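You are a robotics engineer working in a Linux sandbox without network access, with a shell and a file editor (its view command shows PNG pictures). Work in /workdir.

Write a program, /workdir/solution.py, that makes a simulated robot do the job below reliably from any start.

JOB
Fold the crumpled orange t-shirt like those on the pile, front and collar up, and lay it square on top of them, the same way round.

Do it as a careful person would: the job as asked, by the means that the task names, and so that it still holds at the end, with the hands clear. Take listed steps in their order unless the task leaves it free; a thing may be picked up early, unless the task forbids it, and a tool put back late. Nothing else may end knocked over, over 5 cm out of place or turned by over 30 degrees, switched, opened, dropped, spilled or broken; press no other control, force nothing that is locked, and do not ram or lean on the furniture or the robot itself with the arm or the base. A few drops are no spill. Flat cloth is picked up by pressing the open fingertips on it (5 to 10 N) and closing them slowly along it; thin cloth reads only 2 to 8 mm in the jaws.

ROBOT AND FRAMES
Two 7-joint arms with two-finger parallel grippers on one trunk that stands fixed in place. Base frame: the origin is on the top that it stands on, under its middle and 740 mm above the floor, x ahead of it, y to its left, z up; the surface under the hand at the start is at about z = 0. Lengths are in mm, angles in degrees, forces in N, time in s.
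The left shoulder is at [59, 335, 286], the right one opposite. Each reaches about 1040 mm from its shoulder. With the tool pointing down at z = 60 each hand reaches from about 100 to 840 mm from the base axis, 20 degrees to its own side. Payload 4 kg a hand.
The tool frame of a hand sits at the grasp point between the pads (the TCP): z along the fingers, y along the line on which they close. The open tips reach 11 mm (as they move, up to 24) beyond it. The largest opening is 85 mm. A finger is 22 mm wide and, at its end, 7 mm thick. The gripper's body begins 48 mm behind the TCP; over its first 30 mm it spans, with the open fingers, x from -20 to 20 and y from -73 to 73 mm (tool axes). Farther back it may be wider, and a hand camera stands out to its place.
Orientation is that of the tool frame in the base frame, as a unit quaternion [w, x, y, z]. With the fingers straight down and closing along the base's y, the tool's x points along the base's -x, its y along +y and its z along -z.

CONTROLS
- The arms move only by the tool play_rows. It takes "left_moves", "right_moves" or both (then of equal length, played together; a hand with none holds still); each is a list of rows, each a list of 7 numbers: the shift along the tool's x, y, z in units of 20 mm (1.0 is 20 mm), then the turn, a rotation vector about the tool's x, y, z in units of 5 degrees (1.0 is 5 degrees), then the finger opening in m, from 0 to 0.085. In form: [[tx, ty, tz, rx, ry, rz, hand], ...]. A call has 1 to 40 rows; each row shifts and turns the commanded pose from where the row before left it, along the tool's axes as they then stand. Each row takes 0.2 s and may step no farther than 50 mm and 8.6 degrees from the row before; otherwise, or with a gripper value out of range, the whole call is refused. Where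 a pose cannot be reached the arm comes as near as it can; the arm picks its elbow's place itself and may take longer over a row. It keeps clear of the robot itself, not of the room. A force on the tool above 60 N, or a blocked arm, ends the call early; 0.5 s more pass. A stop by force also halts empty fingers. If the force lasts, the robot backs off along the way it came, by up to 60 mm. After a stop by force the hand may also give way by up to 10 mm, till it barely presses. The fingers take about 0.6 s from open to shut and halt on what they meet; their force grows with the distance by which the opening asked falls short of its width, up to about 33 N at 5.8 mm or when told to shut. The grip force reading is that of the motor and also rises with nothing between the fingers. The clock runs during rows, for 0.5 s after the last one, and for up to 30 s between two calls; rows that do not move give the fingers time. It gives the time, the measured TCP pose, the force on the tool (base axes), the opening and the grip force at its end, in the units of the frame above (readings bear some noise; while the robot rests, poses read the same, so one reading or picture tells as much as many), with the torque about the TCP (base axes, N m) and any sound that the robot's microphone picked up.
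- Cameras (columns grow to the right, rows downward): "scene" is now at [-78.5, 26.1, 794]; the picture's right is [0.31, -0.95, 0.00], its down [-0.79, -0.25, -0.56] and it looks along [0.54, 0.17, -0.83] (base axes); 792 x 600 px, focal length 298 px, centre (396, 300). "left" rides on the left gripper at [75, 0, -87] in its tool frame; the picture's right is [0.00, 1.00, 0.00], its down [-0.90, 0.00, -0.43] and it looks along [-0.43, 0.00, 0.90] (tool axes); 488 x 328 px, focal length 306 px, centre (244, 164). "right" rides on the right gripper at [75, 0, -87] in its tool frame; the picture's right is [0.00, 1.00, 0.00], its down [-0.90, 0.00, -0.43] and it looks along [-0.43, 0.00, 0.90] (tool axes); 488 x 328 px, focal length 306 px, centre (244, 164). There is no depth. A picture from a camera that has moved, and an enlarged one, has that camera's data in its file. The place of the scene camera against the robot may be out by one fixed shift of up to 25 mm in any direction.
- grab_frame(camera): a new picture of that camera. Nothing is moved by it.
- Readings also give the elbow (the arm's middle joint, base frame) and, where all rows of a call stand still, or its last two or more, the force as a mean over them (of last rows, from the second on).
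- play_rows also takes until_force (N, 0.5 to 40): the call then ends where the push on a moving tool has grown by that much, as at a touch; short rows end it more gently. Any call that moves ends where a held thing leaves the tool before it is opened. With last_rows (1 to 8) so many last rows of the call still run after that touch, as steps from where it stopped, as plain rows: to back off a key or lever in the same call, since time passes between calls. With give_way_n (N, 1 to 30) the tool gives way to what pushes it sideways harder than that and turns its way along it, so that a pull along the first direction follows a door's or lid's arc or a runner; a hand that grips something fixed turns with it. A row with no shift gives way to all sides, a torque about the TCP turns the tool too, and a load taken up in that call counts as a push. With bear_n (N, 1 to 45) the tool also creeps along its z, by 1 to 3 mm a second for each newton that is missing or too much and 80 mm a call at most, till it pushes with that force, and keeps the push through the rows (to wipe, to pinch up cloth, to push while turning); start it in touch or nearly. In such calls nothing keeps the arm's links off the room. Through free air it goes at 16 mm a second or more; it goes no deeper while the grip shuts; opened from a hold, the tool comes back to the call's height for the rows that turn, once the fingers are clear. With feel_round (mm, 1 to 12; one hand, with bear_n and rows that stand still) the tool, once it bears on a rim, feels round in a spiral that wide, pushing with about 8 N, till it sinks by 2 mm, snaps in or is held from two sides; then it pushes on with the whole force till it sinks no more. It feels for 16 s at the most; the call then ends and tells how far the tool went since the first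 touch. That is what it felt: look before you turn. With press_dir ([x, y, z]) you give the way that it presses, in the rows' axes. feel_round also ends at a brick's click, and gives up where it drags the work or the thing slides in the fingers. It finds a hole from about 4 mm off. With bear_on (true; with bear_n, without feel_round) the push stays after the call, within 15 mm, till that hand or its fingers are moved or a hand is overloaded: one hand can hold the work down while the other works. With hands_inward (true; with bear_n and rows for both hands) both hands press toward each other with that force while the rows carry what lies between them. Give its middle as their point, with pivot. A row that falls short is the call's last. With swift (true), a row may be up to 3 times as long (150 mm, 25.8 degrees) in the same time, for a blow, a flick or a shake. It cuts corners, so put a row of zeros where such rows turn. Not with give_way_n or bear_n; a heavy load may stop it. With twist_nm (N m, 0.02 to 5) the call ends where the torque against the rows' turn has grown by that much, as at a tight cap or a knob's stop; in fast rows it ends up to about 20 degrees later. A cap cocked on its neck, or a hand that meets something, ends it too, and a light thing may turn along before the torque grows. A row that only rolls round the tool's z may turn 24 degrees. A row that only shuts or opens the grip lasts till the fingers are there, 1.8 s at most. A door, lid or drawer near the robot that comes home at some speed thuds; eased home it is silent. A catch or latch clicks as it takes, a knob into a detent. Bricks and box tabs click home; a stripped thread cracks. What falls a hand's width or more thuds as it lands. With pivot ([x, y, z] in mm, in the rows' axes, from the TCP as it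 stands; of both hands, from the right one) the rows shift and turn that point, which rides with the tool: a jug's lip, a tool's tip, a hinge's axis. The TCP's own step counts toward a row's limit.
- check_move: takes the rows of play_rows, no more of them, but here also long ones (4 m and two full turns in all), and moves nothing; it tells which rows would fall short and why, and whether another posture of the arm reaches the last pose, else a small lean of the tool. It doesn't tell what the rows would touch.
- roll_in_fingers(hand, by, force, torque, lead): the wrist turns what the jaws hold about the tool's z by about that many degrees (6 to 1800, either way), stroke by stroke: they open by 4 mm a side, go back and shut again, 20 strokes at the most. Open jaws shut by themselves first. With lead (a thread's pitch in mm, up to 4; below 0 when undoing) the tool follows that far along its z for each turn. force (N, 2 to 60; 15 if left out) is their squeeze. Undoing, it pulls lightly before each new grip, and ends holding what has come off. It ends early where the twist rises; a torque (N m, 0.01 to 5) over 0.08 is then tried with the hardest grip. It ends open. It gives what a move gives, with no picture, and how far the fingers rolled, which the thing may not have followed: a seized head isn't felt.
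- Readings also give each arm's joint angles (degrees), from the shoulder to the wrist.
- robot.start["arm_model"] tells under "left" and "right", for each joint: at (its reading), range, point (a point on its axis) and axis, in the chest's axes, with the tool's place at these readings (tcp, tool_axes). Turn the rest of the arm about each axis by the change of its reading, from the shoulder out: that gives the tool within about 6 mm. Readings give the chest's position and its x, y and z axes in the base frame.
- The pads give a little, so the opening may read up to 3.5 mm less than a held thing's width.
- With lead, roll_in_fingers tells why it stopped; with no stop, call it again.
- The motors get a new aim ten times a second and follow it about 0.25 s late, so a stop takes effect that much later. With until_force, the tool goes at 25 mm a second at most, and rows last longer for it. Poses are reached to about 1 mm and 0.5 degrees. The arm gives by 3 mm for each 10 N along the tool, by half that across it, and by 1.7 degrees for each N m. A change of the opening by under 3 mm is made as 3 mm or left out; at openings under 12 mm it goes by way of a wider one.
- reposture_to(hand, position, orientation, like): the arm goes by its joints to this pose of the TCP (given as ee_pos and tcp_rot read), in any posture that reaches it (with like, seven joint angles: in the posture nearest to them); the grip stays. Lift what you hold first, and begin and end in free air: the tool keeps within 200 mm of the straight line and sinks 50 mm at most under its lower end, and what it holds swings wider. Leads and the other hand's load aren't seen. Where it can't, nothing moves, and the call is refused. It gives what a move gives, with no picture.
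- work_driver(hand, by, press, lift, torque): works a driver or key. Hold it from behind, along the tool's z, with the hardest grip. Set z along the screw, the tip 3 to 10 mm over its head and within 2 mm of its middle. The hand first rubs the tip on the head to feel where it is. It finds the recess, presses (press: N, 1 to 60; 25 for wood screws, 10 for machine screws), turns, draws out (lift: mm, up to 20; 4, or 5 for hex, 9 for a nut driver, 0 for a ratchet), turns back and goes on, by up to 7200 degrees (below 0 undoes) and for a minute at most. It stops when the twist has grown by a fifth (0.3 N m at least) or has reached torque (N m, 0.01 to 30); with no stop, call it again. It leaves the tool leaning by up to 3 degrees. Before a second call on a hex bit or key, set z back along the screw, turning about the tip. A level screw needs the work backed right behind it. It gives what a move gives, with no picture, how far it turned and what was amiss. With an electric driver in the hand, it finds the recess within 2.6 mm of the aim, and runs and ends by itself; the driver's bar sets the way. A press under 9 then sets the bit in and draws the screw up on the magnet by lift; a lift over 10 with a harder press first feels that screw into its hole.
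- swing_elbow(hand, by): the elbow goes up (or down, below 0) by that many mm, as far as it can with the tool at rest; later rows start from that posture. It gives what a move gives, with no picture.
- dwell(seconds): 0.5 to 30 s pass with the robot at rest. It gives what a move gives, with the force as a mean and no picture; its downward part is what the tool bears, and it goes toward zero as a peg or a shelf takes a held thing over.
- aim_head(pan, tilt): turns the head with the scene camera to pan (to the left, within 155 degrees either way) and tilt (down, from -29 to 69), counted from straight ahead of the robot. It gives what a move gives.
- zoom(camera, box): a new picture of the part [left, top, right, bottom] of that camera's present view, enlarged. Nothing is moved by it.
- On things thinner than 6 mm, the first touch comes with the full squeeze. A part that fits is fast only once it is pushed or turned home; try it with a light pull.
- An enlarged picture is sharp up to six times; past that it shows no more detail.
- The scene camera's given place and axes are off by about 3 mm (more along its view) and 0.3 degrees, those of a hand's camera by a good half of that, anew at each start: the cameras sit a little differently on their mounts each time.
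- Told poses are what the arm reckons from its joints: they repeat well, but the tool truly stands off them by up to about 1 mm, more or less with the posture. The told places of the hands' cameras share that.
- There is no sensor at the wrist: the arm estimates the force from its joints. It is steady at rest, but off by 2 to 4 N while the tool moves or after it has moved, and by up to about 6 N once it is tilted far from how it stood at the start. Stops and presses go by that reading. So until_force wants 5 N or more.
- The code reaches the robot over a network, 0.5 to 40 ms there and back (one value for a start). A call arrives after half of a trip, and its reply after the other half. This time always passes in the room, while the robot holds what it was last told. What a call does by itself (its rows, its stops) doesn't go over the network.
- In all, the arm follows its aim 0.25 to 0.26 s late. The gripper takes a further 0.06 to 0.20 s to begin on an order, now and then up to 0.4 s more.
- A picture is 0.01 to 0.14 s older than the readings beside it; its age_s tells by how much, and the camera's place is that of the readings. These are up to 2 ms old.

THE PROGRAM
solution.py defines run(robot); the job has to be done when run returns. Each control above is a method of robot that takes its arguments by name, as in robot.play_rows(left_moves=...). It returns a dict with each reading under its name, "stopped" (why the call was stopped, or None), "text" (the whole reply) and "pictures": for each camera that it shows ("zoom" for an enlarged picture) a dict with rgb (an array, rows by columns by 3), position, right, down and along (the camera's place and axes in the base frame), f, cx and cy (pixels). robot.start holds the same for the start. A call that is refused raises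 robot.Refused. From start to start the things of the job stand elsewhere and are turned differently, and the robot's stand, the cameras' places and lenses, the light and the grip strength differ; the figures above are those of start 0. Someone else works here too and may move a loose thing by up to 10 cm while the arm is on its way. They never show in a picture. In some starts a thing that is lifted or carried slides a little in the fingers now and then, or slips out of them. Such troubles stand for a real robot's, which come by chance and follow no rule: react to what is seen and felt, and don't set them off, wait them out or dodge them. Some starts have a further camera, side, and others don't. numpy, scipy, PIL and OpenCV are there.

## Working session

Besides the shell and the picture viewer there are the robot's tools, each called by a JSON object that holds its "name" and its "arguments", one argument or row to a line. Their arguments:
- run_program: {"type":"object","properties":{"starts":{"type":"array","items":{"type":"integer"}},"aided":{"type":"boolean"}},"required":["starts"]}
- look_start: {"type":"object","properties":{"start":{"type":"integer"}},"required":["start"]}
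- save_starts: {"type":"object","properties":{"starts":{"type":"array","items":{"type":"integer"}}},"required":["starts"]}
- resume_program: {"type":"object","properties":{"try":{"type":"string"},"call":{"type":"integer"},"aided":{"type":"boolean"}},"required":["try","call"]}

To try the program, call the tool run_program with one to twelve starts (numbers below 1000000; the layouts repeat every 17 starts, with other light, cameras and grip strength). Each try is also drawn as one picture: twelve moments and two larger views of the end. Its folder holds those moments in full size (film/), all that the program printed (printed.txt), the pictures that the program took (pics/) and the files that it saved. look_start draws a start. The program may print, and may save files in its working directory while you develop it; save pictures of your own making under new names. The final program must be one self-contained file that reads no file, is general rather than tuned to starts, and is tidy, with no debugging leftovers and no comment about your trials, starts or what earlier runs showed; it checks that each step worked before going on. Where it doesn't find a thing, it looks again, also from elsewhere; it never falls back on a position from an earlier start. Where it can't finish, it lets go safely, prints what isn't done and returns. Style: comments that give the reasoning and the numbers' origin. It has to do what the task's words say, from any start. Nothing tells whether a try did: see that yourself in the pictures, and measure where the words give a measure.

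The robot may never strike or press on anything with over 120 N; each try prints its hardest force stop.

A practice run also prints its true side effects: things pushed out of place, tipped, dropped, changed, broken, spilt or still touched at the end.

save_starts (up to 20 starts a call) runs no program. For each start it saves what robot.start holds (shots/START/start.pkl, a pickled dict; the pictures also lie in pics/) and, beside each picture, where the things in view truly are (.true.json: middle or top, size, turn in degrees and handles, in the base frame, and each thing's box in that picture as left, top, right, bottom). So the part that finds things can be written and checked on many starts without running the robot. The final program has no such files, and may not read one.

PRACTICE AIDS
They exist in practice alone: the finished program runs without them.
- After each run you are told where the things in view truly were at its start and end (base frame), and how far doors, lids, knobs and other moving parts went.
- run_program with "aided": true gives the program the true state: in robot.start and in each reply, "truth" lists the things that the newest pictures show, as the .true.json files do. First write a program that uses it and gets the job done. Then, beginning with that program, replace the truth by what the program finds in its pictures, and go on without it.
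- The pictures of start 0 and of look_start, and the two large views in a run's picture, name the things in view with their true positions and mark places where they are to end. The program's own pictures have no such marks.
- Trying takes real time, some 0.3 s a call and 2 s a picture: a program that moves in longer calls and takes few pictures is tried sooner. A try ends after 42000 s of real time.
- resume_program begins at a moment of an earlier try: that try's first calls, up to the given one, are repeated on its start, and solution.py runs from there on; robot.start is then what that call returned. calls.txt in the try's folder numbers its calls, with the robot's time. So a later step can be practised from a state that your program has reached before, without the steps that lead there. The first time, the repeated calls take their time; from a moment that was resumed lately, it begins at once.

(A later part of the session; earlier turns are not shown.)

View /workdir/dev/m0.png

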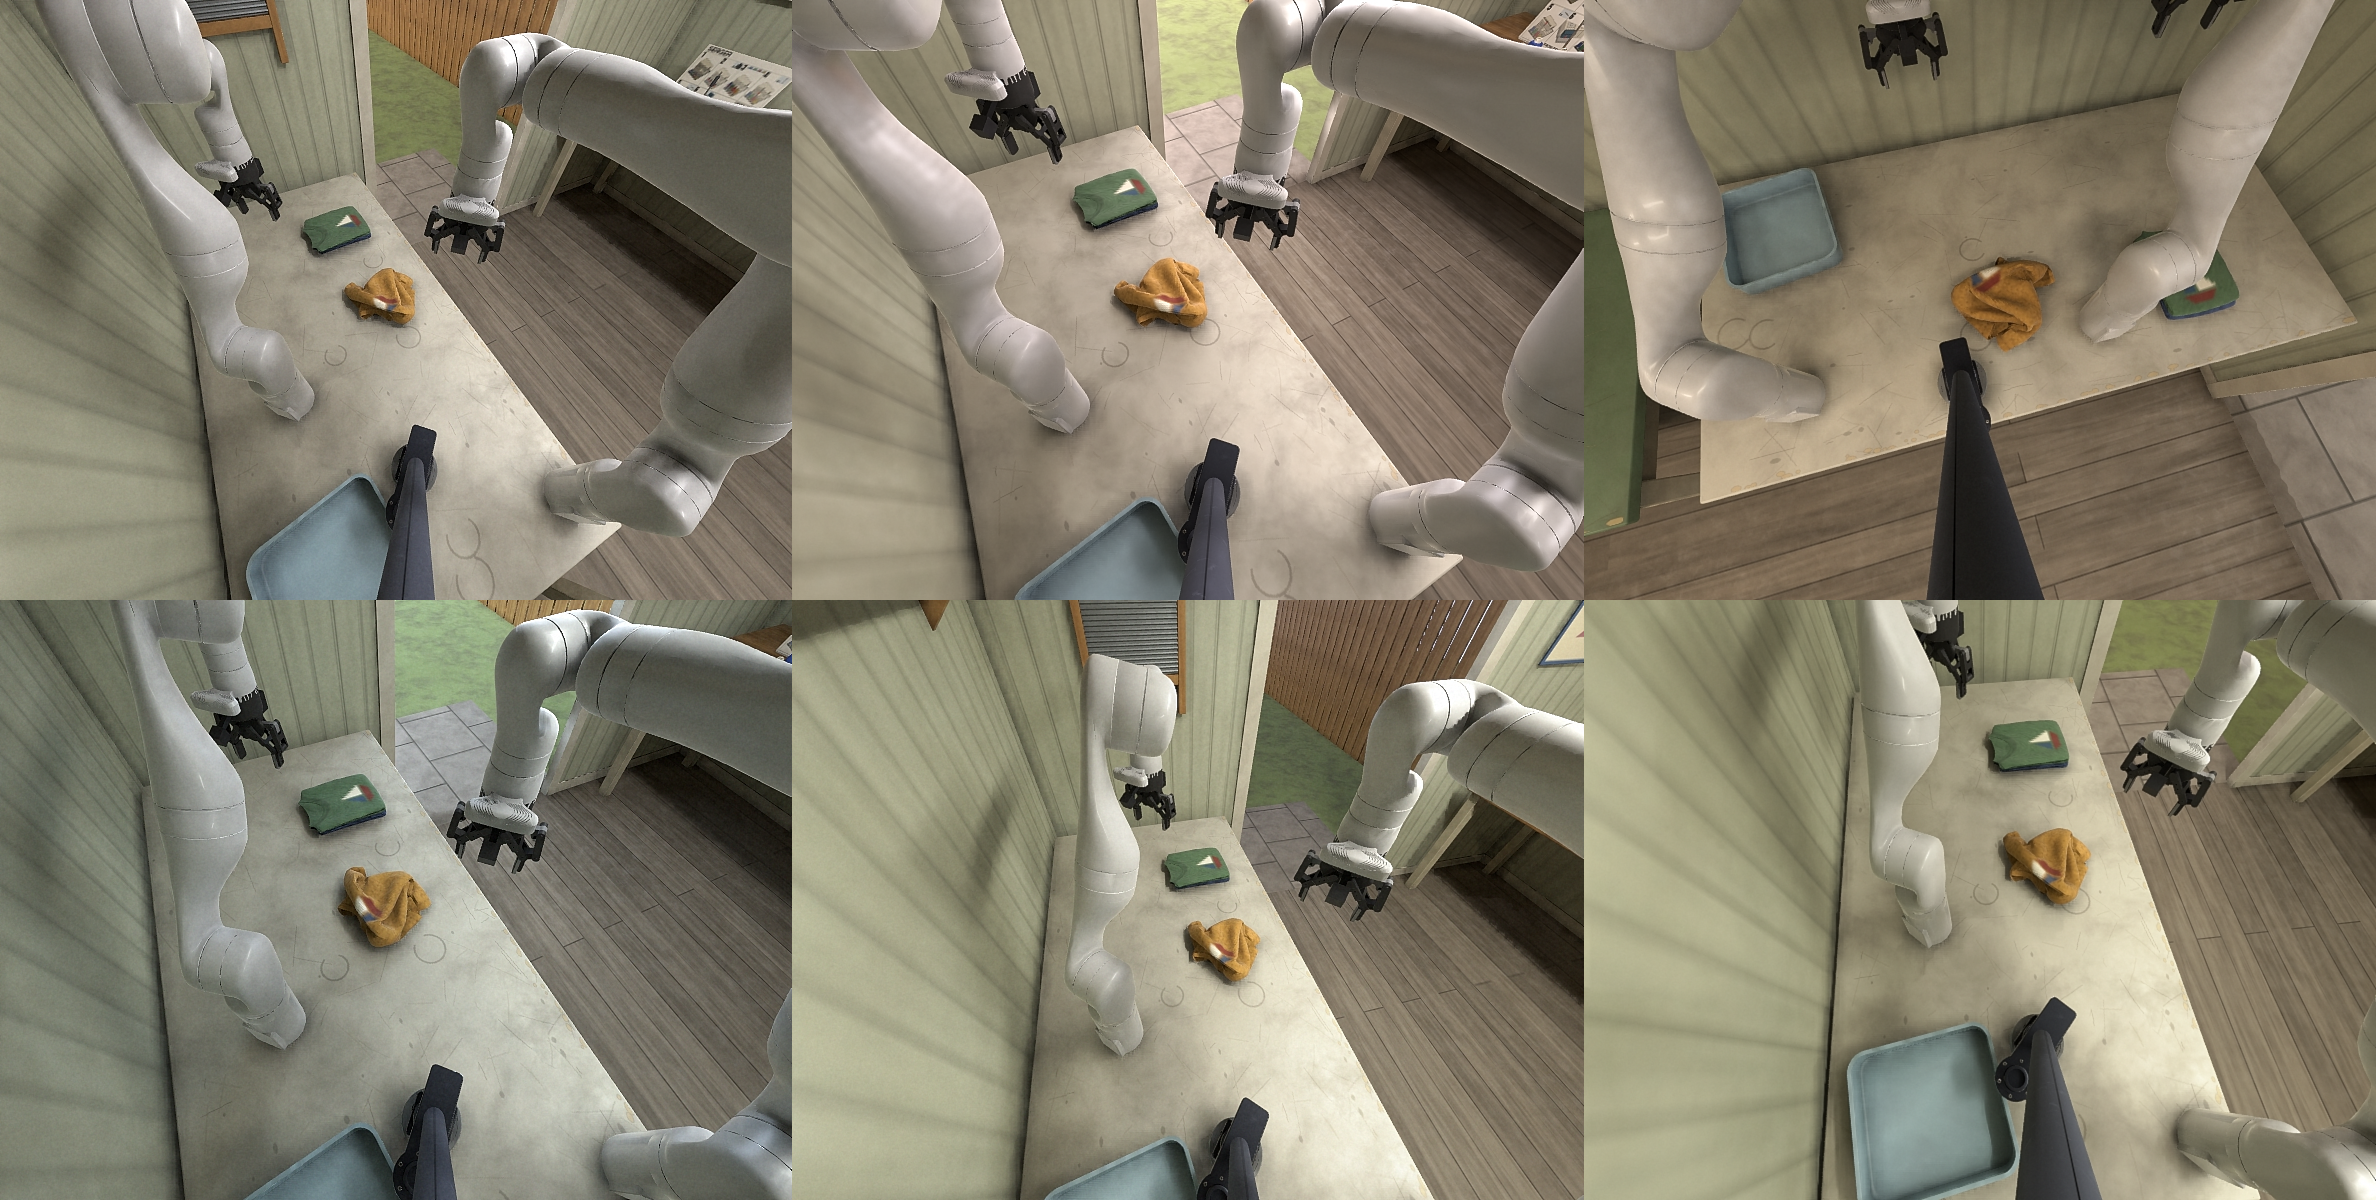

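View /workdir/dev/m1.png

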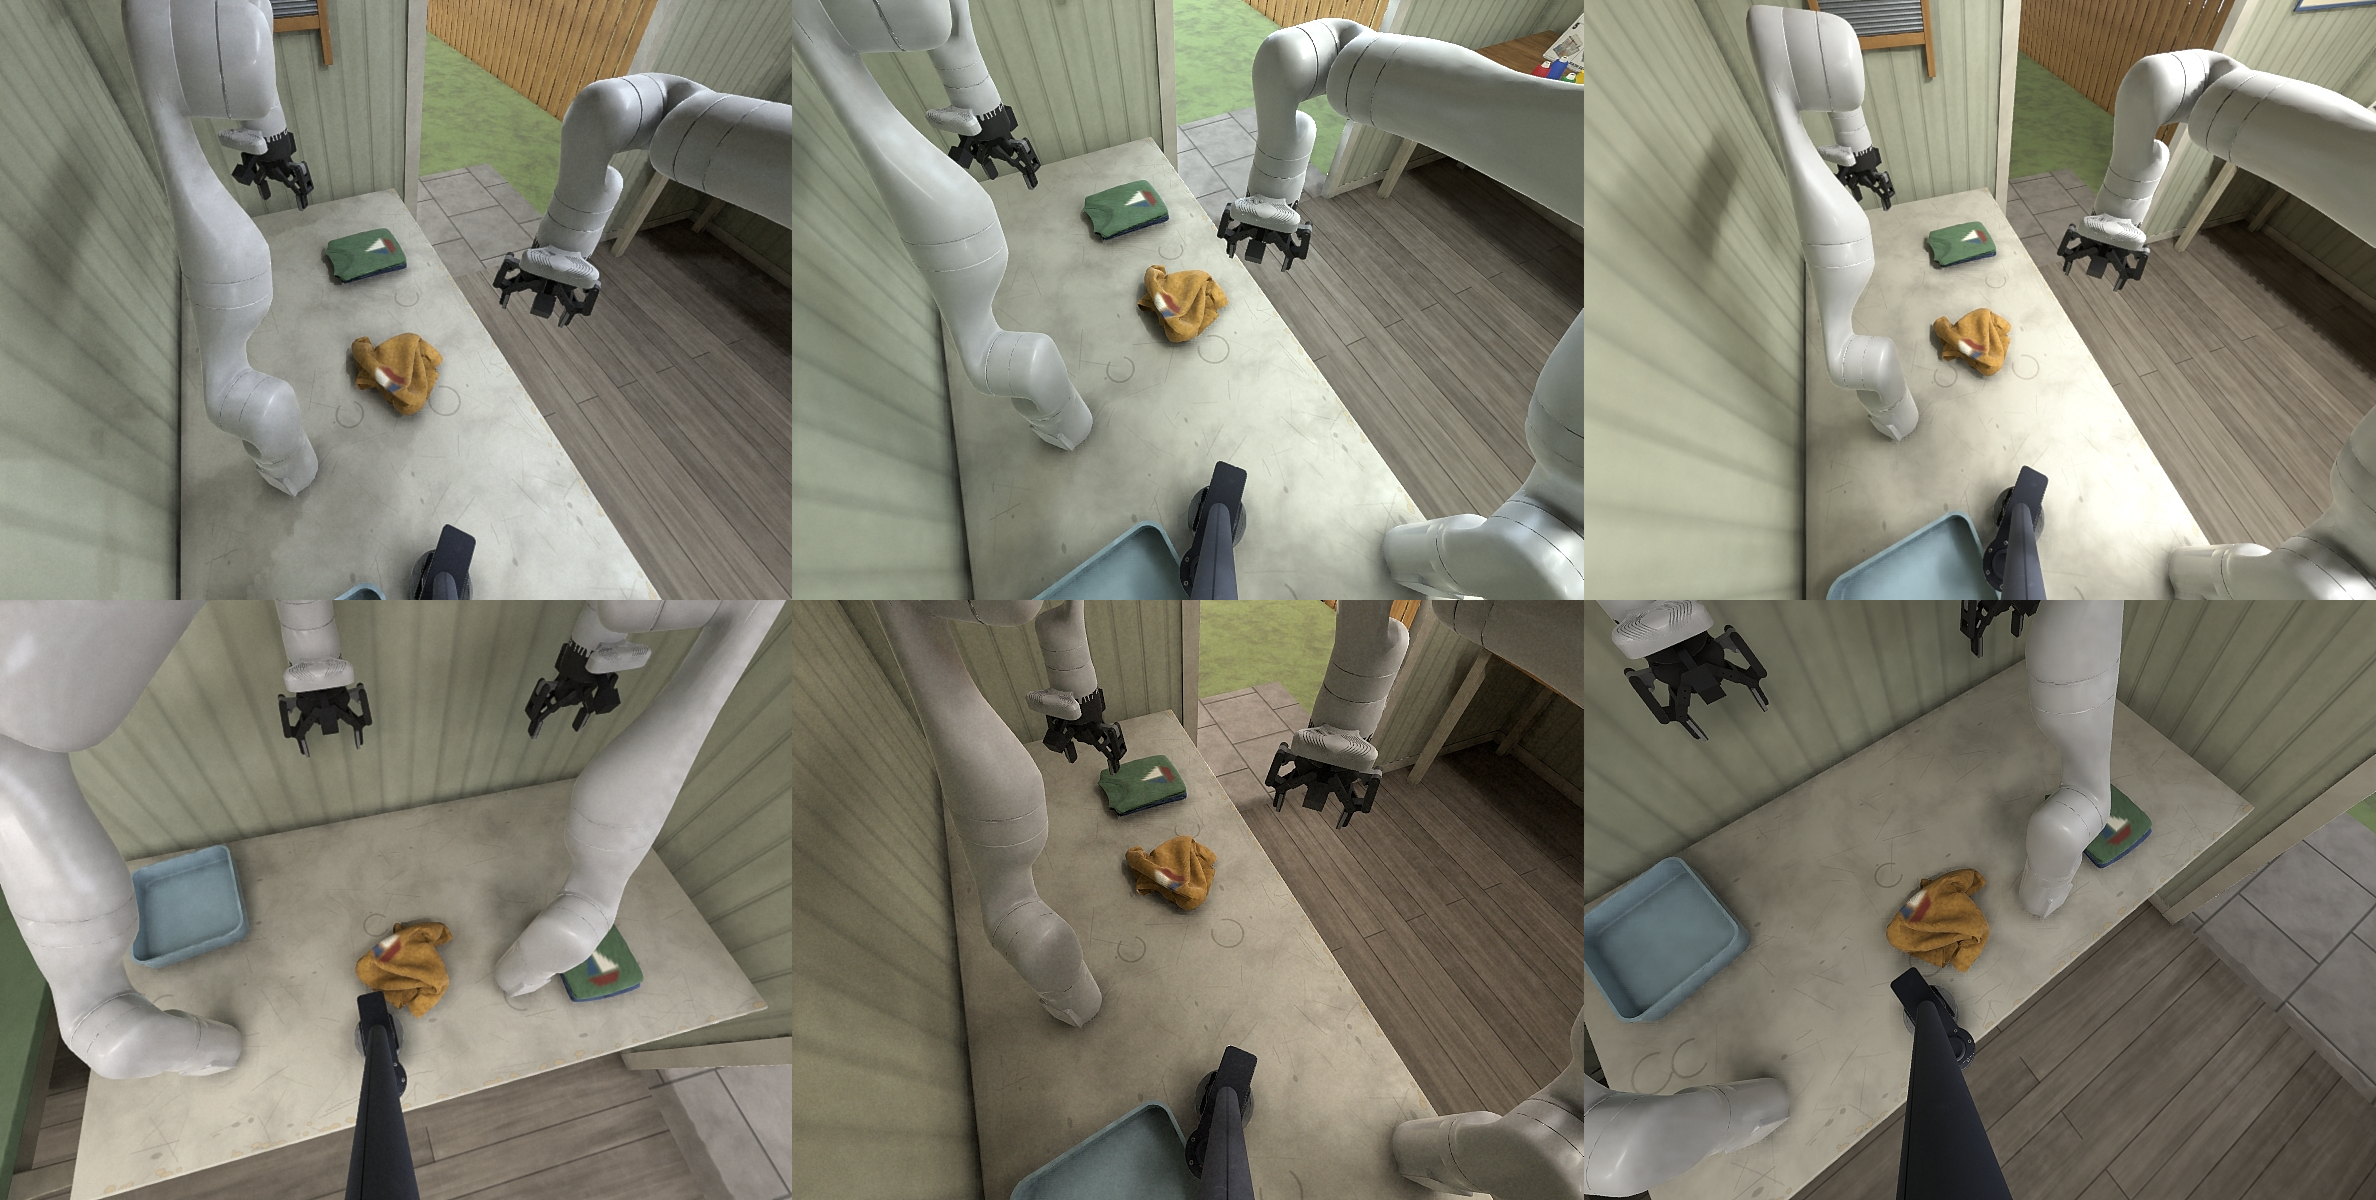

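View /workdir/dev/m2.png

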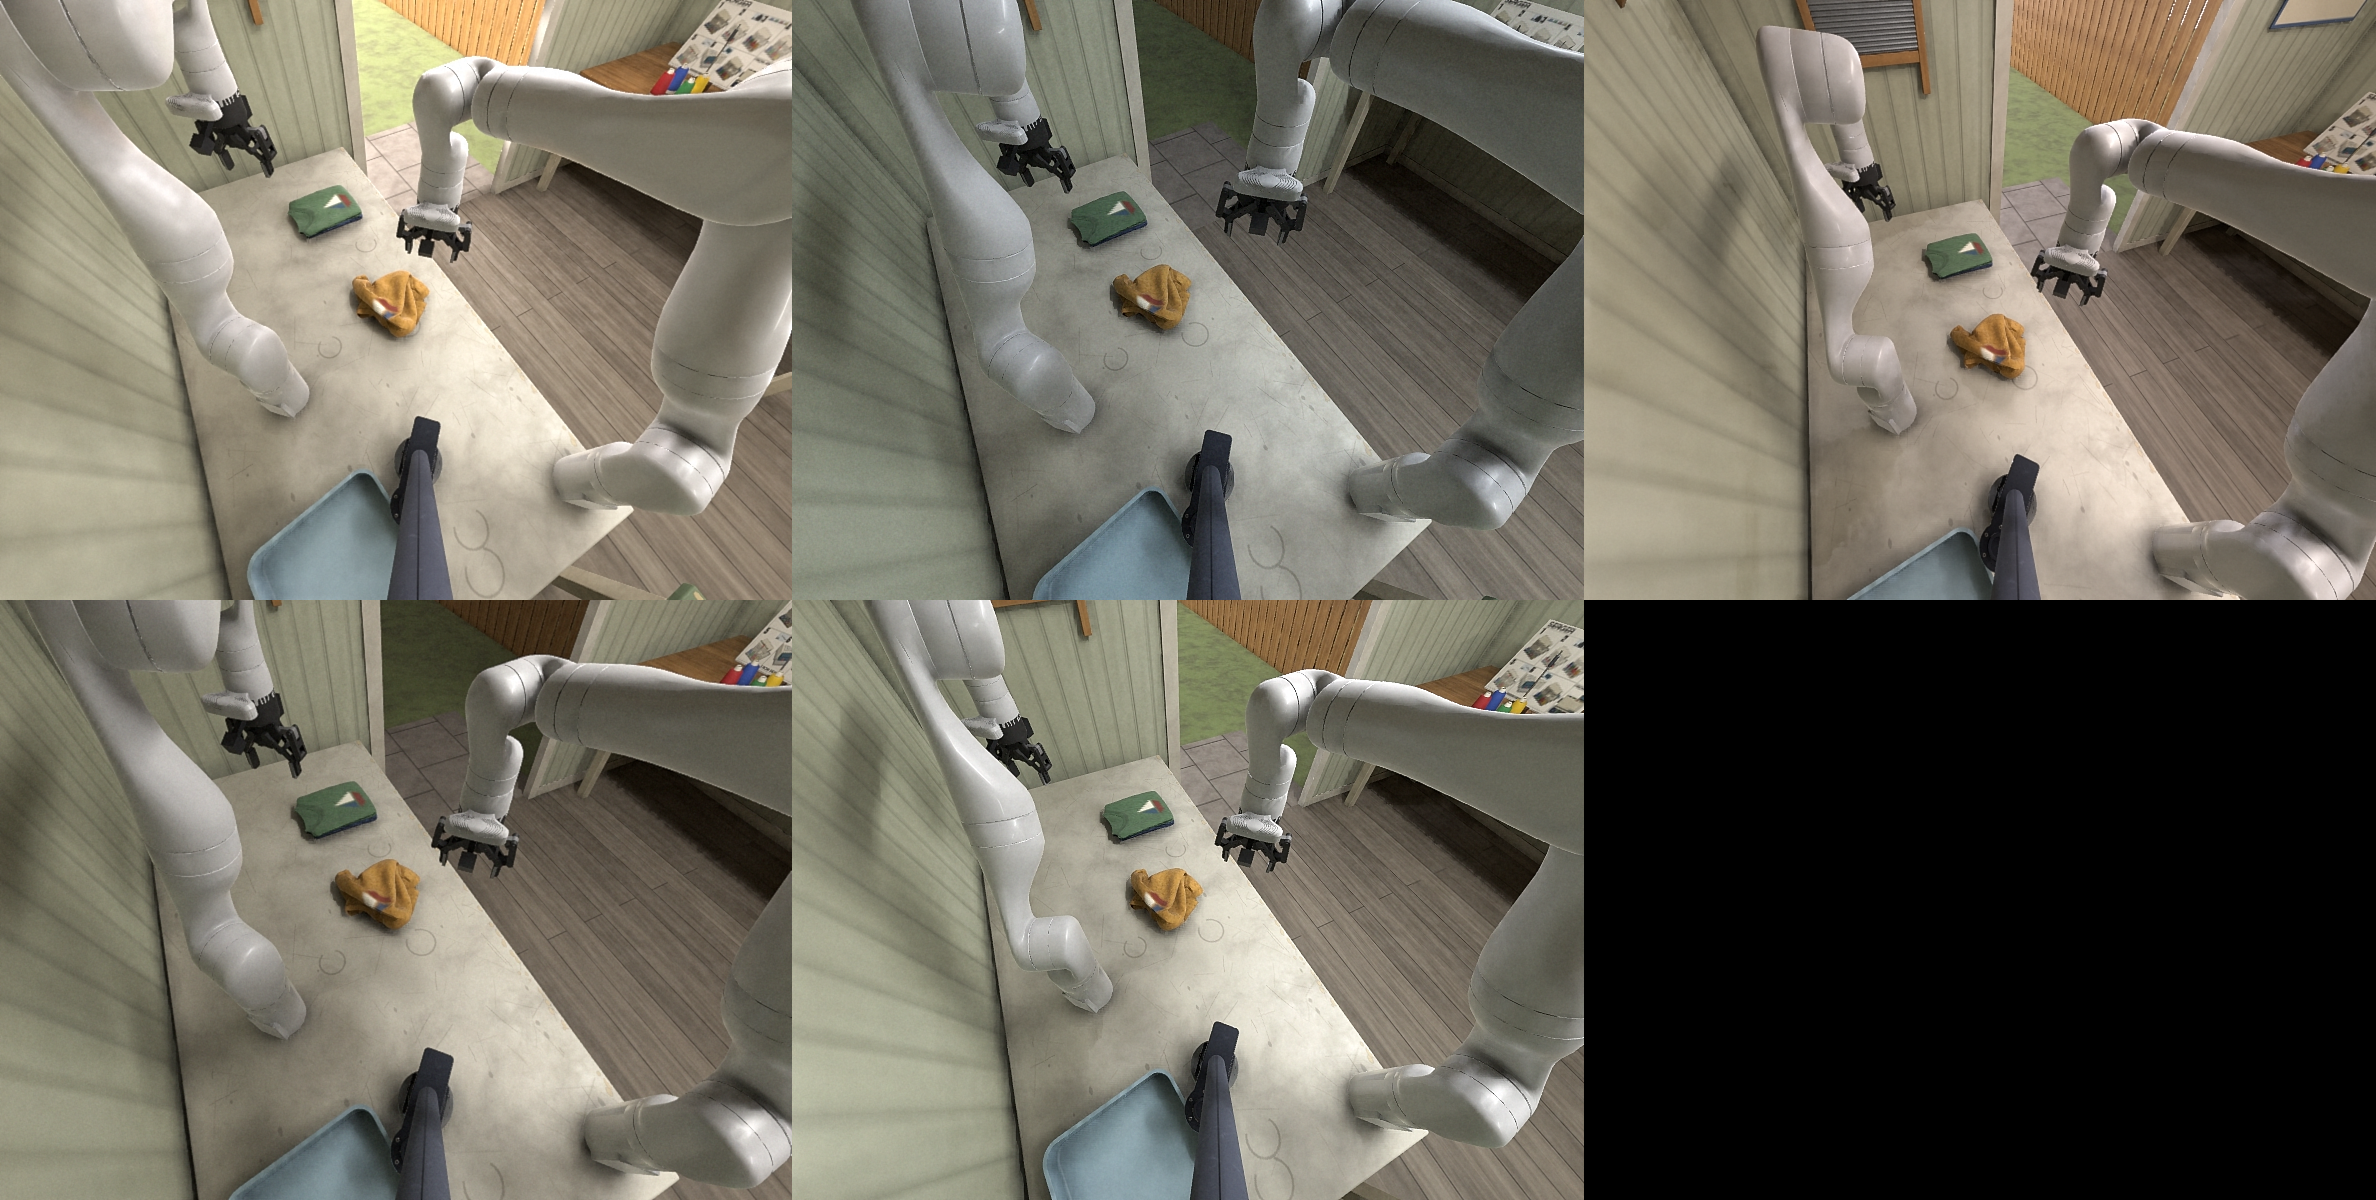

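```bash
cd /workdir; cat > dev/ortho.py <<'E'
import numpy as np, cv2, pickle, json
def proj(p,P):
    d=np.asarray(P,float)-p['position']
    z=d@p['along']
    return np.stack([p['cx']+p['f']*(d@p['right'])/z, p['cy']+p['f']*(d@p['down'])/z],-1), z
def ortho(p,x0,x1,y0,y1,s=2,z=0,grid=100):
    xs=np.arange(x1,x0,-s); ys=np.arange(y1,y0,-s)
    X,Y=np.meshgrid(xs,ys,indexing='ij')
    uv,zz=proj(p,np.stack([X,Y,np.full(X.shape,z)],-1))
    uv[zz<10]=-1
    im=cv2.remap(p['rgb'],uv[...,0].astype('f')-.5,uv[...,1].astype('f')-.5,cv2.INTER_LINEAR)
    if grid:
        for x in range(int(np.ceil(x0/grid))*grid,x1,grid):
            r=int((x1-x)/s); im[r%len(im),::4]=(255,255,0); cv2.putText(im,str(x),(2,r),0,.4,(255,255,0))
        for y in range(int(np.ceil(y0/grid))*grid,y1,grid):
            c=int((y1-y)/s); im[::4,c%im.shape[1]]=(255,255,0); cv2.putText(im,str(y),(c,12),0,.4,(255,255,0))
    return im
if __name__=='__main__':
    o=[]
    for k in (0,2):
        s=pickle.load(open(f'shots/{k}/start.pkl','rb'))
        o.append(ortho(s['pictures']['scene'],-600,1100,-1000,1100,2))
    cv2.imwrite('dev/o.png',np.hstack(o)[...,::-1])
E
python3 dev/ortho.py; python3 -c "
import pickle
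for k in range(17):
    s=pickle.load(open(f'shots/{k}/start.pkl','rb'))
    print(k,s['left_ee_pos'],s['right_ee_pos'],s['head pan, tilt'],s['pictures']['scene']['position'],s['pictures']['scene']['f'],s['pictures']['left']['f'],s['left_joint angles'],s['right_joint angles'])
"
```

```text
0 [411.1, 544.3, 274.1] [375.3, 26.1, 327.9] [17.8, 55.6] [-78.5  26.1 794. ] 297.7 306.4 [-8.0, 16.9, 31.5, 94.8, -9.3, 70.9, -138.7] [52.3, 22.8, 6.3, 73.9, -2.6, 83.5, 133.8]
1 [410.4, 478.3, 345.7] [372.4, 55.5, 295.9] [17.8, 57.4] [-81.   25.4 791.3] 368.3 306.4 [7.1, 10.2, 37.0, 89.8, -6.2, 82.1, -149.6] [51.9, 26.3, 1.7, 74.2, -0.7, 79.4, 129.7]
2 [541.8, -40.2, 285.0] [452.7, -516.2, 356.9] [-14.5, 70.0] [-99.2 -15.7 775.3] 353.9 306.4 [33.5, 44.9, -11.1, 44.1, 7.8, 91.7, 138.9] [8.4, 20.3, 50.4, 78.7, -15.5, 88.0, -139.2]
3 [490.2, 565.3, 265.8] [373.9, 41.6, 284.4] [21.4, 56.2] [-81.1  30.9 793.1] 385.9 306.4 [-9.8, 28.1, 30.8, 80.3, -14.4, 75.5, -138.8] [50.1, 25.4, 0.7, 77.9, -0.3, 76.7, 130.6]
4 [481.3, 527.0, 309.5] [374.3, 34.6, 364.0] [32.0, 48.1] [-79.1  50.6 805.9] 307.9 306.4 [-0.8, 23.9, 37.7, 79.8, -14.5, 81.1, -141.6] [49.0, 23.4, -0.1, 66.3, 0.0, 90.3, 130.9]
5 [436.9, 587.2, 278.3] [450.4, 90.7, 254.6] [38.7, 64.2] [-103.3   45.3  782.1] 357.4 306.4 [-18.4, 22.2, 23.7, 85.6, -9.0, 74.2, -137.0] [48.3, 38.7, 2.8, 60.4, -1.8, 80.9, 134.2]
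6 [439.8, 537.5, 338.7] [376.4, 4.3, 317.9] [24.6, 49.4] [-74.7  39.  803.7] 375.1 306.4 [-4.1, 18.0, 35.1, 81.7, -10.4, 83.5, -140.9] [46.5, 20.9, 0.0, 78.6, 0.0, 80.5, 133.6]
7 [396.2, 567.1, 299.1] [371.8, 56.6, 283.9] [19.8, 55.2] [-79.   29.1 794.6] 381.8 306.4 [-15.8, 15.4, 25.6, 91.2, -6.7, 75.1, -137.5] [51.0, 26.8, 0.1, 75.6, 0.0, 77.6, 129.0]
8 [435.8, 610.2, 293.6] [375.5, 31.1, 341.3] [26.3, 51.8] [-78.6  40.3 799.9] 322.4 306.4 [-22.1, 23.3, 22.4, 80.9, -8.9, 77.7, -135.2] [49.5, 23.1, 1.3, 70.9, -0.5, 85.9, 131.6]
9 [458.8, -29.0, 364.1] [424.7, -454.1, 350.9] [-13.7, 61.9] [-86.  -18.  785.1] 338.0 306.4 [44.5, 32.0, 5.8, 52.3, -3.1, 95.9, 140.1] [31.6, 15.8, 67.0, 88.8, -14.5, 84.9, -144.1]
10 [424.3, 444.3, 280.3] [375.9, 25.7, 356.4] [22.7, 57.2] [-83.2  32.2 791.6] 396.8 306.4 [18.0, 13.9, 45.1, 99.3, -10.6, 71.1, -150.4] [49.9, 22.5, 2.6, 69.1, -1.0, 88.5, 132.4]
11 [459.0, -25.4, 364.2] [426.8, -493.1, 299.5] [-38.1, 68.0] [-107.9  -40.9  777.5] 375.7 306.4 [42.6, 31.7, 2.2, 52.8, -1.2, 95.5, 139.2] [9.6, 15.8, 44.4, 93.4, -11.4, 75.4, -143.4]
12 [406.8, 482.1, 361.2] [369.1, 73.2, 261.0] [15.8, 57.6] [-80.5  22.5 791. ] 324.2 306.4 [9.5, 9.8, 40.8, 87.7, -6.4, 84.8, -148.5] [52.8, 29.1, 0.8, 76.2, -0.4, 74.7, 127.9]
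13 [449.9, 479.0, 311.5] [375.9, 12.5, 344.1] [14.0, 56.7] [-78.5  20.4 792.3] 328.7 306.4 [16.9, 19.5, 53.4, 89.1, -15.9, 79.4, -142.2] [48.7, 21.2, 2.4, 73.2, -0.9, 85.6, 133.6]
14 [445.3, 605.6, 272.3] [373.4, 49.3, 279.2] [24.6, 51.3] [-76.9  38.  800.7] 305.3 306.4 [-20.6, 24.8, 23.2, 82.7, -9.8, 74.6, -135.4] [50.2, 26.2, -0.2, 77.5, 0.1, 76.1, 129.6]
15 [426.2, 460.0, 335.0] [373.5, 41.8, 254.5] [19.2, 55.3] [-78.8  28.3 794.5] 368.0 306.4 [16.0, 12.6, 45.4, 90.3, -9.0, 80.9, -150.0] [46.3, 26.8, -5.4, 81.5, 2.5, 71.9, 128.1]
16 [438.0, 642.4, 287.9] [371.5, 56.5, 265.9] [19.9, 57.0] [-81.3  28.4 792. ] 310.7 306.4 [-25.7, 26.4, 22.6, 77.1, -10.0, 78.4, -131.8] [51.3, 27.5, 0.6, 78.0, -0.3, 74.6, 129.3]
```

View /workdir/dev/o.png

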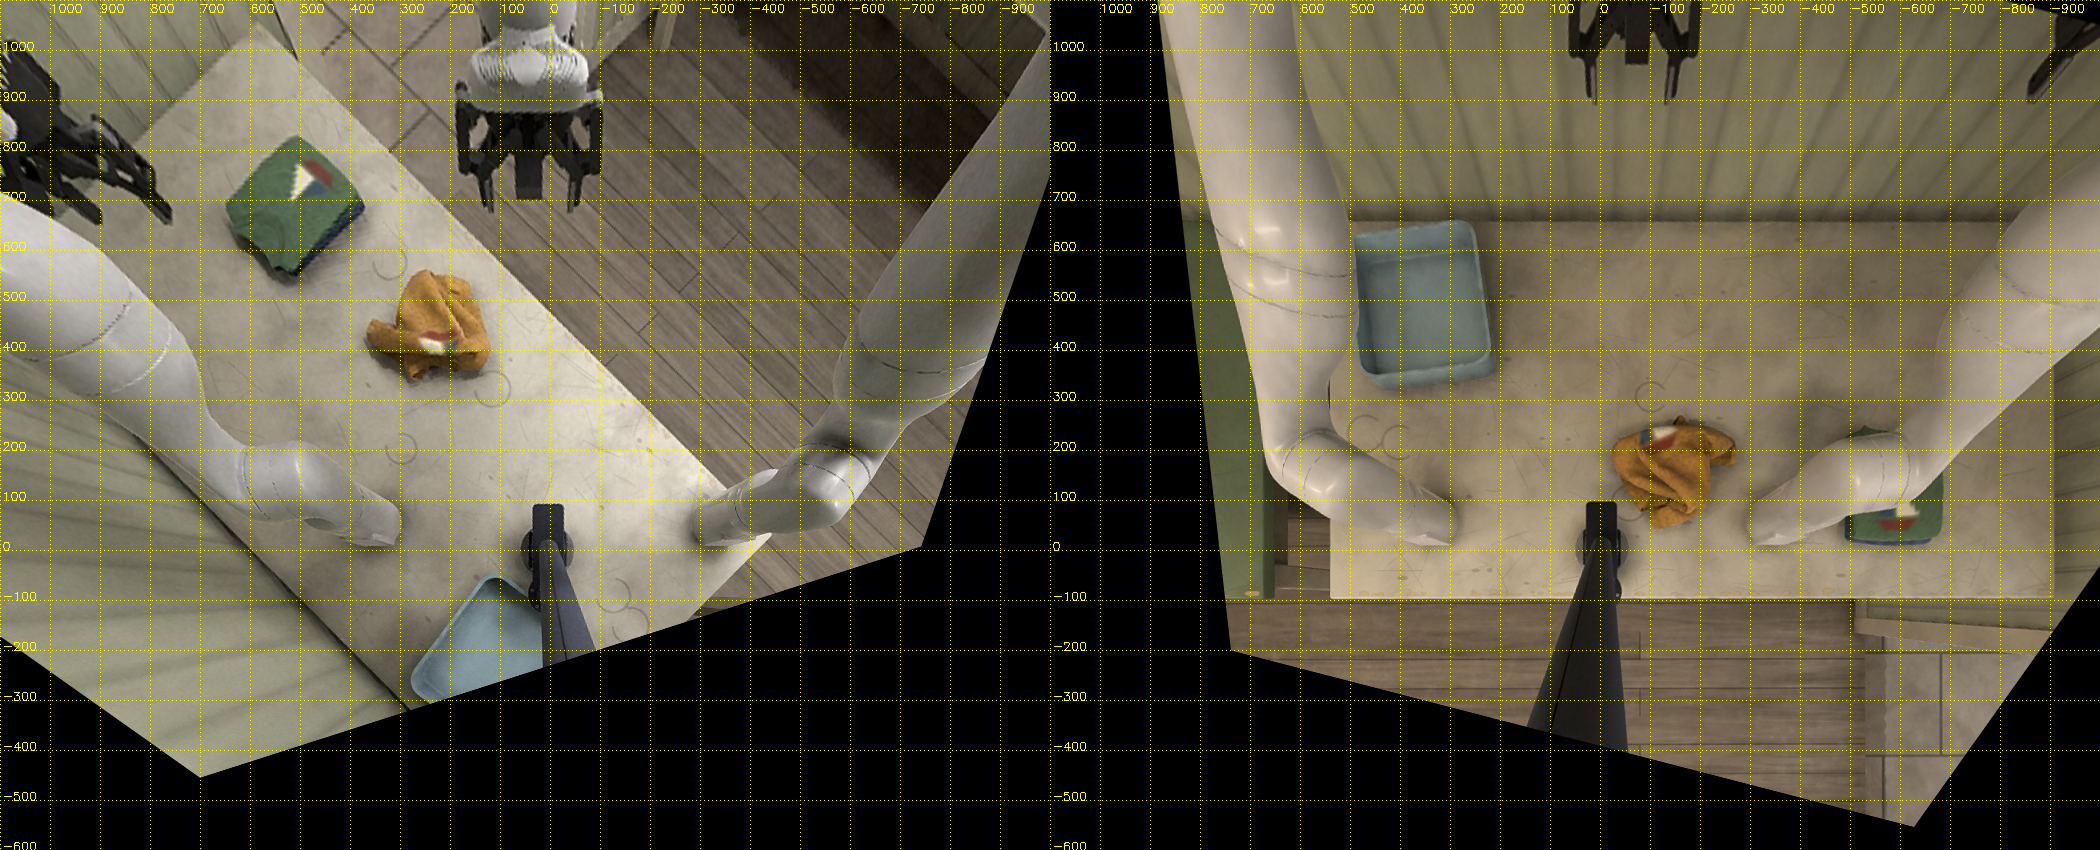

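```bash
cd /workdir; cat > dev/lib0.py <<'E'
import time, pickle
import numpy as np, cv2
from scipy.spatial.transform import Rotation as Rot, Slerp

def quat_R(q):
    return Rot.from_quat([q[1], q[2], q[3], q[0]]).as_matrix()
def R_quat(R):
    q = Rot.from_matrix(R).as_quat(); return [float(q[3]), float(q[0]), float(q[1]), float(q[2])]
def down(yaw=0., tilt=0., tilt_dir=0.):
    """fingers down, camera side (tool x) toward yaw+180; then the fingers swung by tilt toward tilt_dir"""
    R = Rot.from_euler('z', yaw, degrees=True).as_matrix() @ np.diag([-1., 1, -1])
    a = np.radians(tilt_dir)
    return Rot.from_rotvec(np.radians(tilt) * np.array([np.sin(a), -np.cos(a), 0])).as_matrix() @ R
class Bot:
    def __init__(s, robot):
        s.r = robot; s.last = robot.start; s.n = 0
        s.open = {h: (0.085 if s.last[h + '_opening'] > 80 else 0. if s.last[h+'_opening']<15 else s.last[h+'_opening']/1000) for h in ('left', 'right')}
        s.t0 = time.time()
    def pos(s, h): return np.array(s.last[h + '_ee_pos'], float)
    def rot(s, h): return quat_R(s.last[h + '_tcp_rot'])
    def note(s, r, what):
        s.last = r
        print(f"[{time.time()-s.t0:.0f}s t={r['t']}] {what} stop={r['stopped']}", ' | '.join(
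            f"{h[0]} {r[h+'_ee_pos']} F{r[h+'_contact_force']} o{r[h+'_opening']} g{r[h+'_finger_force']} q{r[h+'_joint angles']}" for h in ('left', 'right')), flush=True)
    def truth(s):
        for t in s.last.get('truth', []) or []:
            print('   truth', t)
    def rows(s, h, poses):
        p, R = s.pos(h), s.rot(h); out = []
        for q, Q, o in poses:
            out.append([*map(float, R.T @ (q - p) / 20), *map(float, Rot.from_matrix(R.T @ Q).as_rotvec(degrees=True) / 5), float(o)])
            p, R = q, Q
        return out
    def path(s, ways, step=40, turn=8):
        """ways: {hand: [(pos, R, opening), ...]} same length; None keeps"""
        cur = {h: (s.pos(h), s.rot(h), s.open[h]) for h in ways}
        out = {h: [] for h in ways}
        for i in range(len(next(iter(ways.values())))):
            nxt = {}; n = 1
            for h in ways:
                w = list(ways[h][i]) + [None] * 3
                p = cur[h][0] if w[0] is None else np.array(w[0], float)
                R = cur[h][1] if w[1] is None else w[1]
                o = cur[h][2] if w[2] is None else w[2]
                nxt[h] = p, R, o
                n = max(n, int(np.ceil(np.linalg.norm(p - cur[h][0]) / step)), int(np.ceil(np.degrees(Rot.from_matrix(cur[h][1].T @ R).magnitude()) / turn)))
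            for h in ways:
                rv = Rot.from_matrix(cur[h][1].T @ nxt[h][1]).as_rotvec()
                for k in range(1, n + 1):
                    out[h].append((cur[h][0] + (nxt[h][0] - cur[h][0]) * k / n, cur[h][1] @ Rot.from_rotvec(rv * k / n).as_matrix(), nxt[h][2]))
            cur = nxt
        return out
    def play(s, poses, **kw):
        n = len(next(iter(poses.values())))
        for i in range(0, n, 40):
            r = s.r.play_rows(**{h + '_moves': s.rows(h, poses[h][i:i + 40]) for h in poses}, **kw)
            for h in poses: s.open[h] = poses[h][i:i + 40][-1][2]
            s.note(r, f'play {len(poses[h][i:i+40])}')
            if r['stopped']: break
        return r
    def go(s, step=40, turn=8, left=None, right=None, **kw):
        ways = {h: w for h, w in (('left', left), ('right', right)) if w is not None}
        return s.play(s.path(ways, step, turn), **kw)
    def pic(s, cam='scene', name=None):
        r = s.r.grab_frame(camera=cam); p = r['pictures'][cam]
        if 'truth' in r:
            for t in r['truth']['things'] if isinstance(r['truth'], dict) else r['truth']:
                if t['name'] == 'small t-shirt': print('   truth', t)
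        return p
    def zoom(s, cam, box):
        return s.r.zoom(camera=cam, box=[int(b) for b in box])['pictures']['zoom']
def proj(p, P):
    d = np.asarray(P, float) - p['position']; z = d @ p['along']
    return np.stack([p['cx'] + p['f'] * (d @ p['right']) / z, p['cy'] + p['f'] * (d @ p['down']) / z], -1)
def unproj(p, uv, z=0.):
    uv = np.asarray(uv, float)
    d = p['along'] + ((uv[..., :1] - p['cx']) * p['right'] + (uv[..., 1:] - p['cy']) * p['down']) / p['f']
    return p['position'] + d * (z - p['position'][2]) / d[..., 2:]
E
cat > dev/e1.py <<'E'
def run(robot):
    b = Bot(robot)
    print(robot.start.get('truth'))
    p = robot.start['pictures']['scene']
    z = b.zoom('scene', [290, 190, 430, 335]); print({k: v for k, v in z.items() if k != 'rgb'}, z['rgb'].shape)
    r = b.go(left=[([560, 484, 250], down(0))])
    print(r['text'], r['pictures'].keys())
    b.pic('left')
    b.go(left=[([400, 216, 200], down(0))], right=[([300, -150, 300], down(0))])
    b.pic('left')
    b.go(left=[([428, 216, 60], down(0), 0.06)])
    r = b.go(step=5, left=[([428, 216, 5], down(0))], until_force=6)
    print(r['text'])
    b.pic('left')
    P = b.pos('left')
    r = b.play({'left': [(P, b.rot('left'), o) for o in (0.05, 0.04, 0.03, 0.02, 0.01, 0, 0)]}, bear_n=6)
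    print(r['text'])
    b.pic('left')
    b.go(left=[([428, 216, 500], down(0))])
    b.pic('scene'); b.pic('left'); b.pic('right')
    r = robot.dwell(seconds=2); b.note(r, 'dwell')
    b.pic('scene')
E
cat dev/lib0.py dev/e1.py > solution.py
```

```text
(no output)
```

{"name": "run_program", "arguments": {
  "starts": [0],
  "aided": true
}}

```text
start 0: the program ran to its end; ended at 16 s after 16 calls; force stops 0; side effects: fd tee is still touched; picture: runs/003_start0/film.png
truly, at the start (base frame, mm): small t-shirt middle [428.0, 216.0, 24.0], its own corners (two of the hem, then the upper outer ends) [[401.0, 156.0, 1.0], [504.0, 195.0, 1.0], [391.0, 270.0, 1.0], [475.0, 189.0, 11.0]], the middle of its top edge [387.0, 221.0, 2.0], 22% lying open; folded small t-shirt middle [655.0, 484.0, 31.0], turned 46.0 degrees; folded small t-shirt middle [661.0, 489.0, 10.0], turned 44.0 degrees
truly, at the end (base frame, mm): small t-shirt middle [431.0, 225.0, 404.0], its own corners (two of the hem, then the upper outer ends) [[454.0, 220.0, 339.0], [503.0, 234.0, 311.0], [410.0, 289.0, 277.0], [477.0, 223.0, 438.0]], the middle of its top edge [369.0, 211.0, 315.0], 14% lying open
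ger_force: 0.0
right_joint angles: [44.3, -0.1, 7.6, 108.1, -0.1, 72.0, 143.3]
right_elbow: [64.0, -333.9, 707.2]
left joints allow a turn about the tool's z of: [360.0, -40.0]
chest position: [-0.2, 0.2, 285.9]
chest axes: [[1.0, 0.0, 0.0001], [0.0, 1.0, 0.0], [-0.0001, 0.0, 1.0]]
head pan, tilt: [17.8, 55.6]
   truth {'name': 'small t-shirt', 'centre': [430.0, 219.0, 19.0], 'corners': [[333.0, 268.0, 26.0], [372.0, 134.0, 45.0], [531.0, 159.0, 4.0], [455.0, 335.0, 2.0]], 'top_z': 63.0, 'own_corners': [[400.0, 169.0, 1.0], [506.0, 198.0, 1.0], [391.0, 271.0, 1.0], [477.0, 195.0, 10.0]], 'lies_open': 0.2, 'neck': [377.0, 225.0, 1.0]}
[119s t=13.7] play 12 stop=None l [427.1, 216.0, 497.9] F[-1.9, 0.7, -1.8] o6.8 g18.2 q[64.2, 25.0, 88.8, 58.7, -28.2, 117.5, -169.5] | r [299.3, -149.4, 300.0] F[1.0, 1.4, 0.9] o85.3 g0.0 q[44.3, -0.1, 7.6, 108.1, -0.1, 72.0, 143.3]
   truth {'name': 'small t-shirt', 'centre': [431.0, 224.0, 403.0], 'corners': [[354.0, 259.0, 313.0], [373.0, 145.0, 396.0], [551.0, 188.0, 379.0], [465.0, 286.0, 357.0]], 'top_z': 507.0, 'own_corners': [[454.0, 219.0, 338.0], [504.0, 233.0, 311.0], [412.0, 288.0, 277.0], [477.0, 223.0, 438.0]], 'lies_open': 0.14, 'neck': [369.0, 209.0, 314.0]}
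   truth {'name': 'small t-shirt', 'centre': [431.0, 224.0, 403.0], 'corners': [[354.0, 259.0, 314.0], [373.0, 145.0, 396.0], [551.0, 188.0, 379.0], [464.0, 287.0, 357.0]], 'top_z': 507.0, 'own_corners': [[454.0, 219.0, 338.0], [503.0, 233.0, 311.0], [412.0, 287.0, 277.0], [477.0, 223.0, 438.0]], 'lies_open': 0.14, 'neck': [369.0, 209.0, 315.0]}
   truth {'name': 'small t-shirt', 'centre': [431.0, 224.0, 403.0], 'corners': [[354.0, 259.0, 314.0], [373.0, 145.0, 396.0], [551.0, 188.0, 379.0], [464.0, 287.0, 357.0]], 'top_z': 507.0, 'own_corners': [[454.0, 219.0, 338.0], [503.0, 233.0, 311.0], [411.0, 287.0, 277.0], [477.0, 223.0, 438.0]], 'lies_open': 0.14, 'neck': [369.0, 209.0, 315.0]}
[144s t=16.2] dwell stop=None l [427.1, 216.1, 498.2] F[-1.9, 0.8, -1.4] o6.8 g18.8 q[64.1, 24.9, 88.8, 58.7, -28.3, 117.5, -169.4] | r [299.3, -149.4, 300.0] F[0.9, 1.3, 1.0] o85.3 g0.1 q[44.3, -0.1, 7.6, 108.1, -0.1, 72.0, 143.3]
   truth {'name': 'small t-shirt', 'centre': [431.0, 225.0, 404.0], 'corners': [[353.0, 261.0, 315.0], [373.0, 145.0, 395.0], [551.0, 188.0, 379.0], [464.0, 288.0, 358.0]], 'top_z': 507.0, 'own_corners': [[454.0, 220.0, 339.0], [503.0, 234.0, 311.0], [410.0, 289.0, 277.0], [477.0, 223.0, 438.0]], 'lies_open': 0.14, 'neck': [369.0, 211.0, 315.0]}
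```

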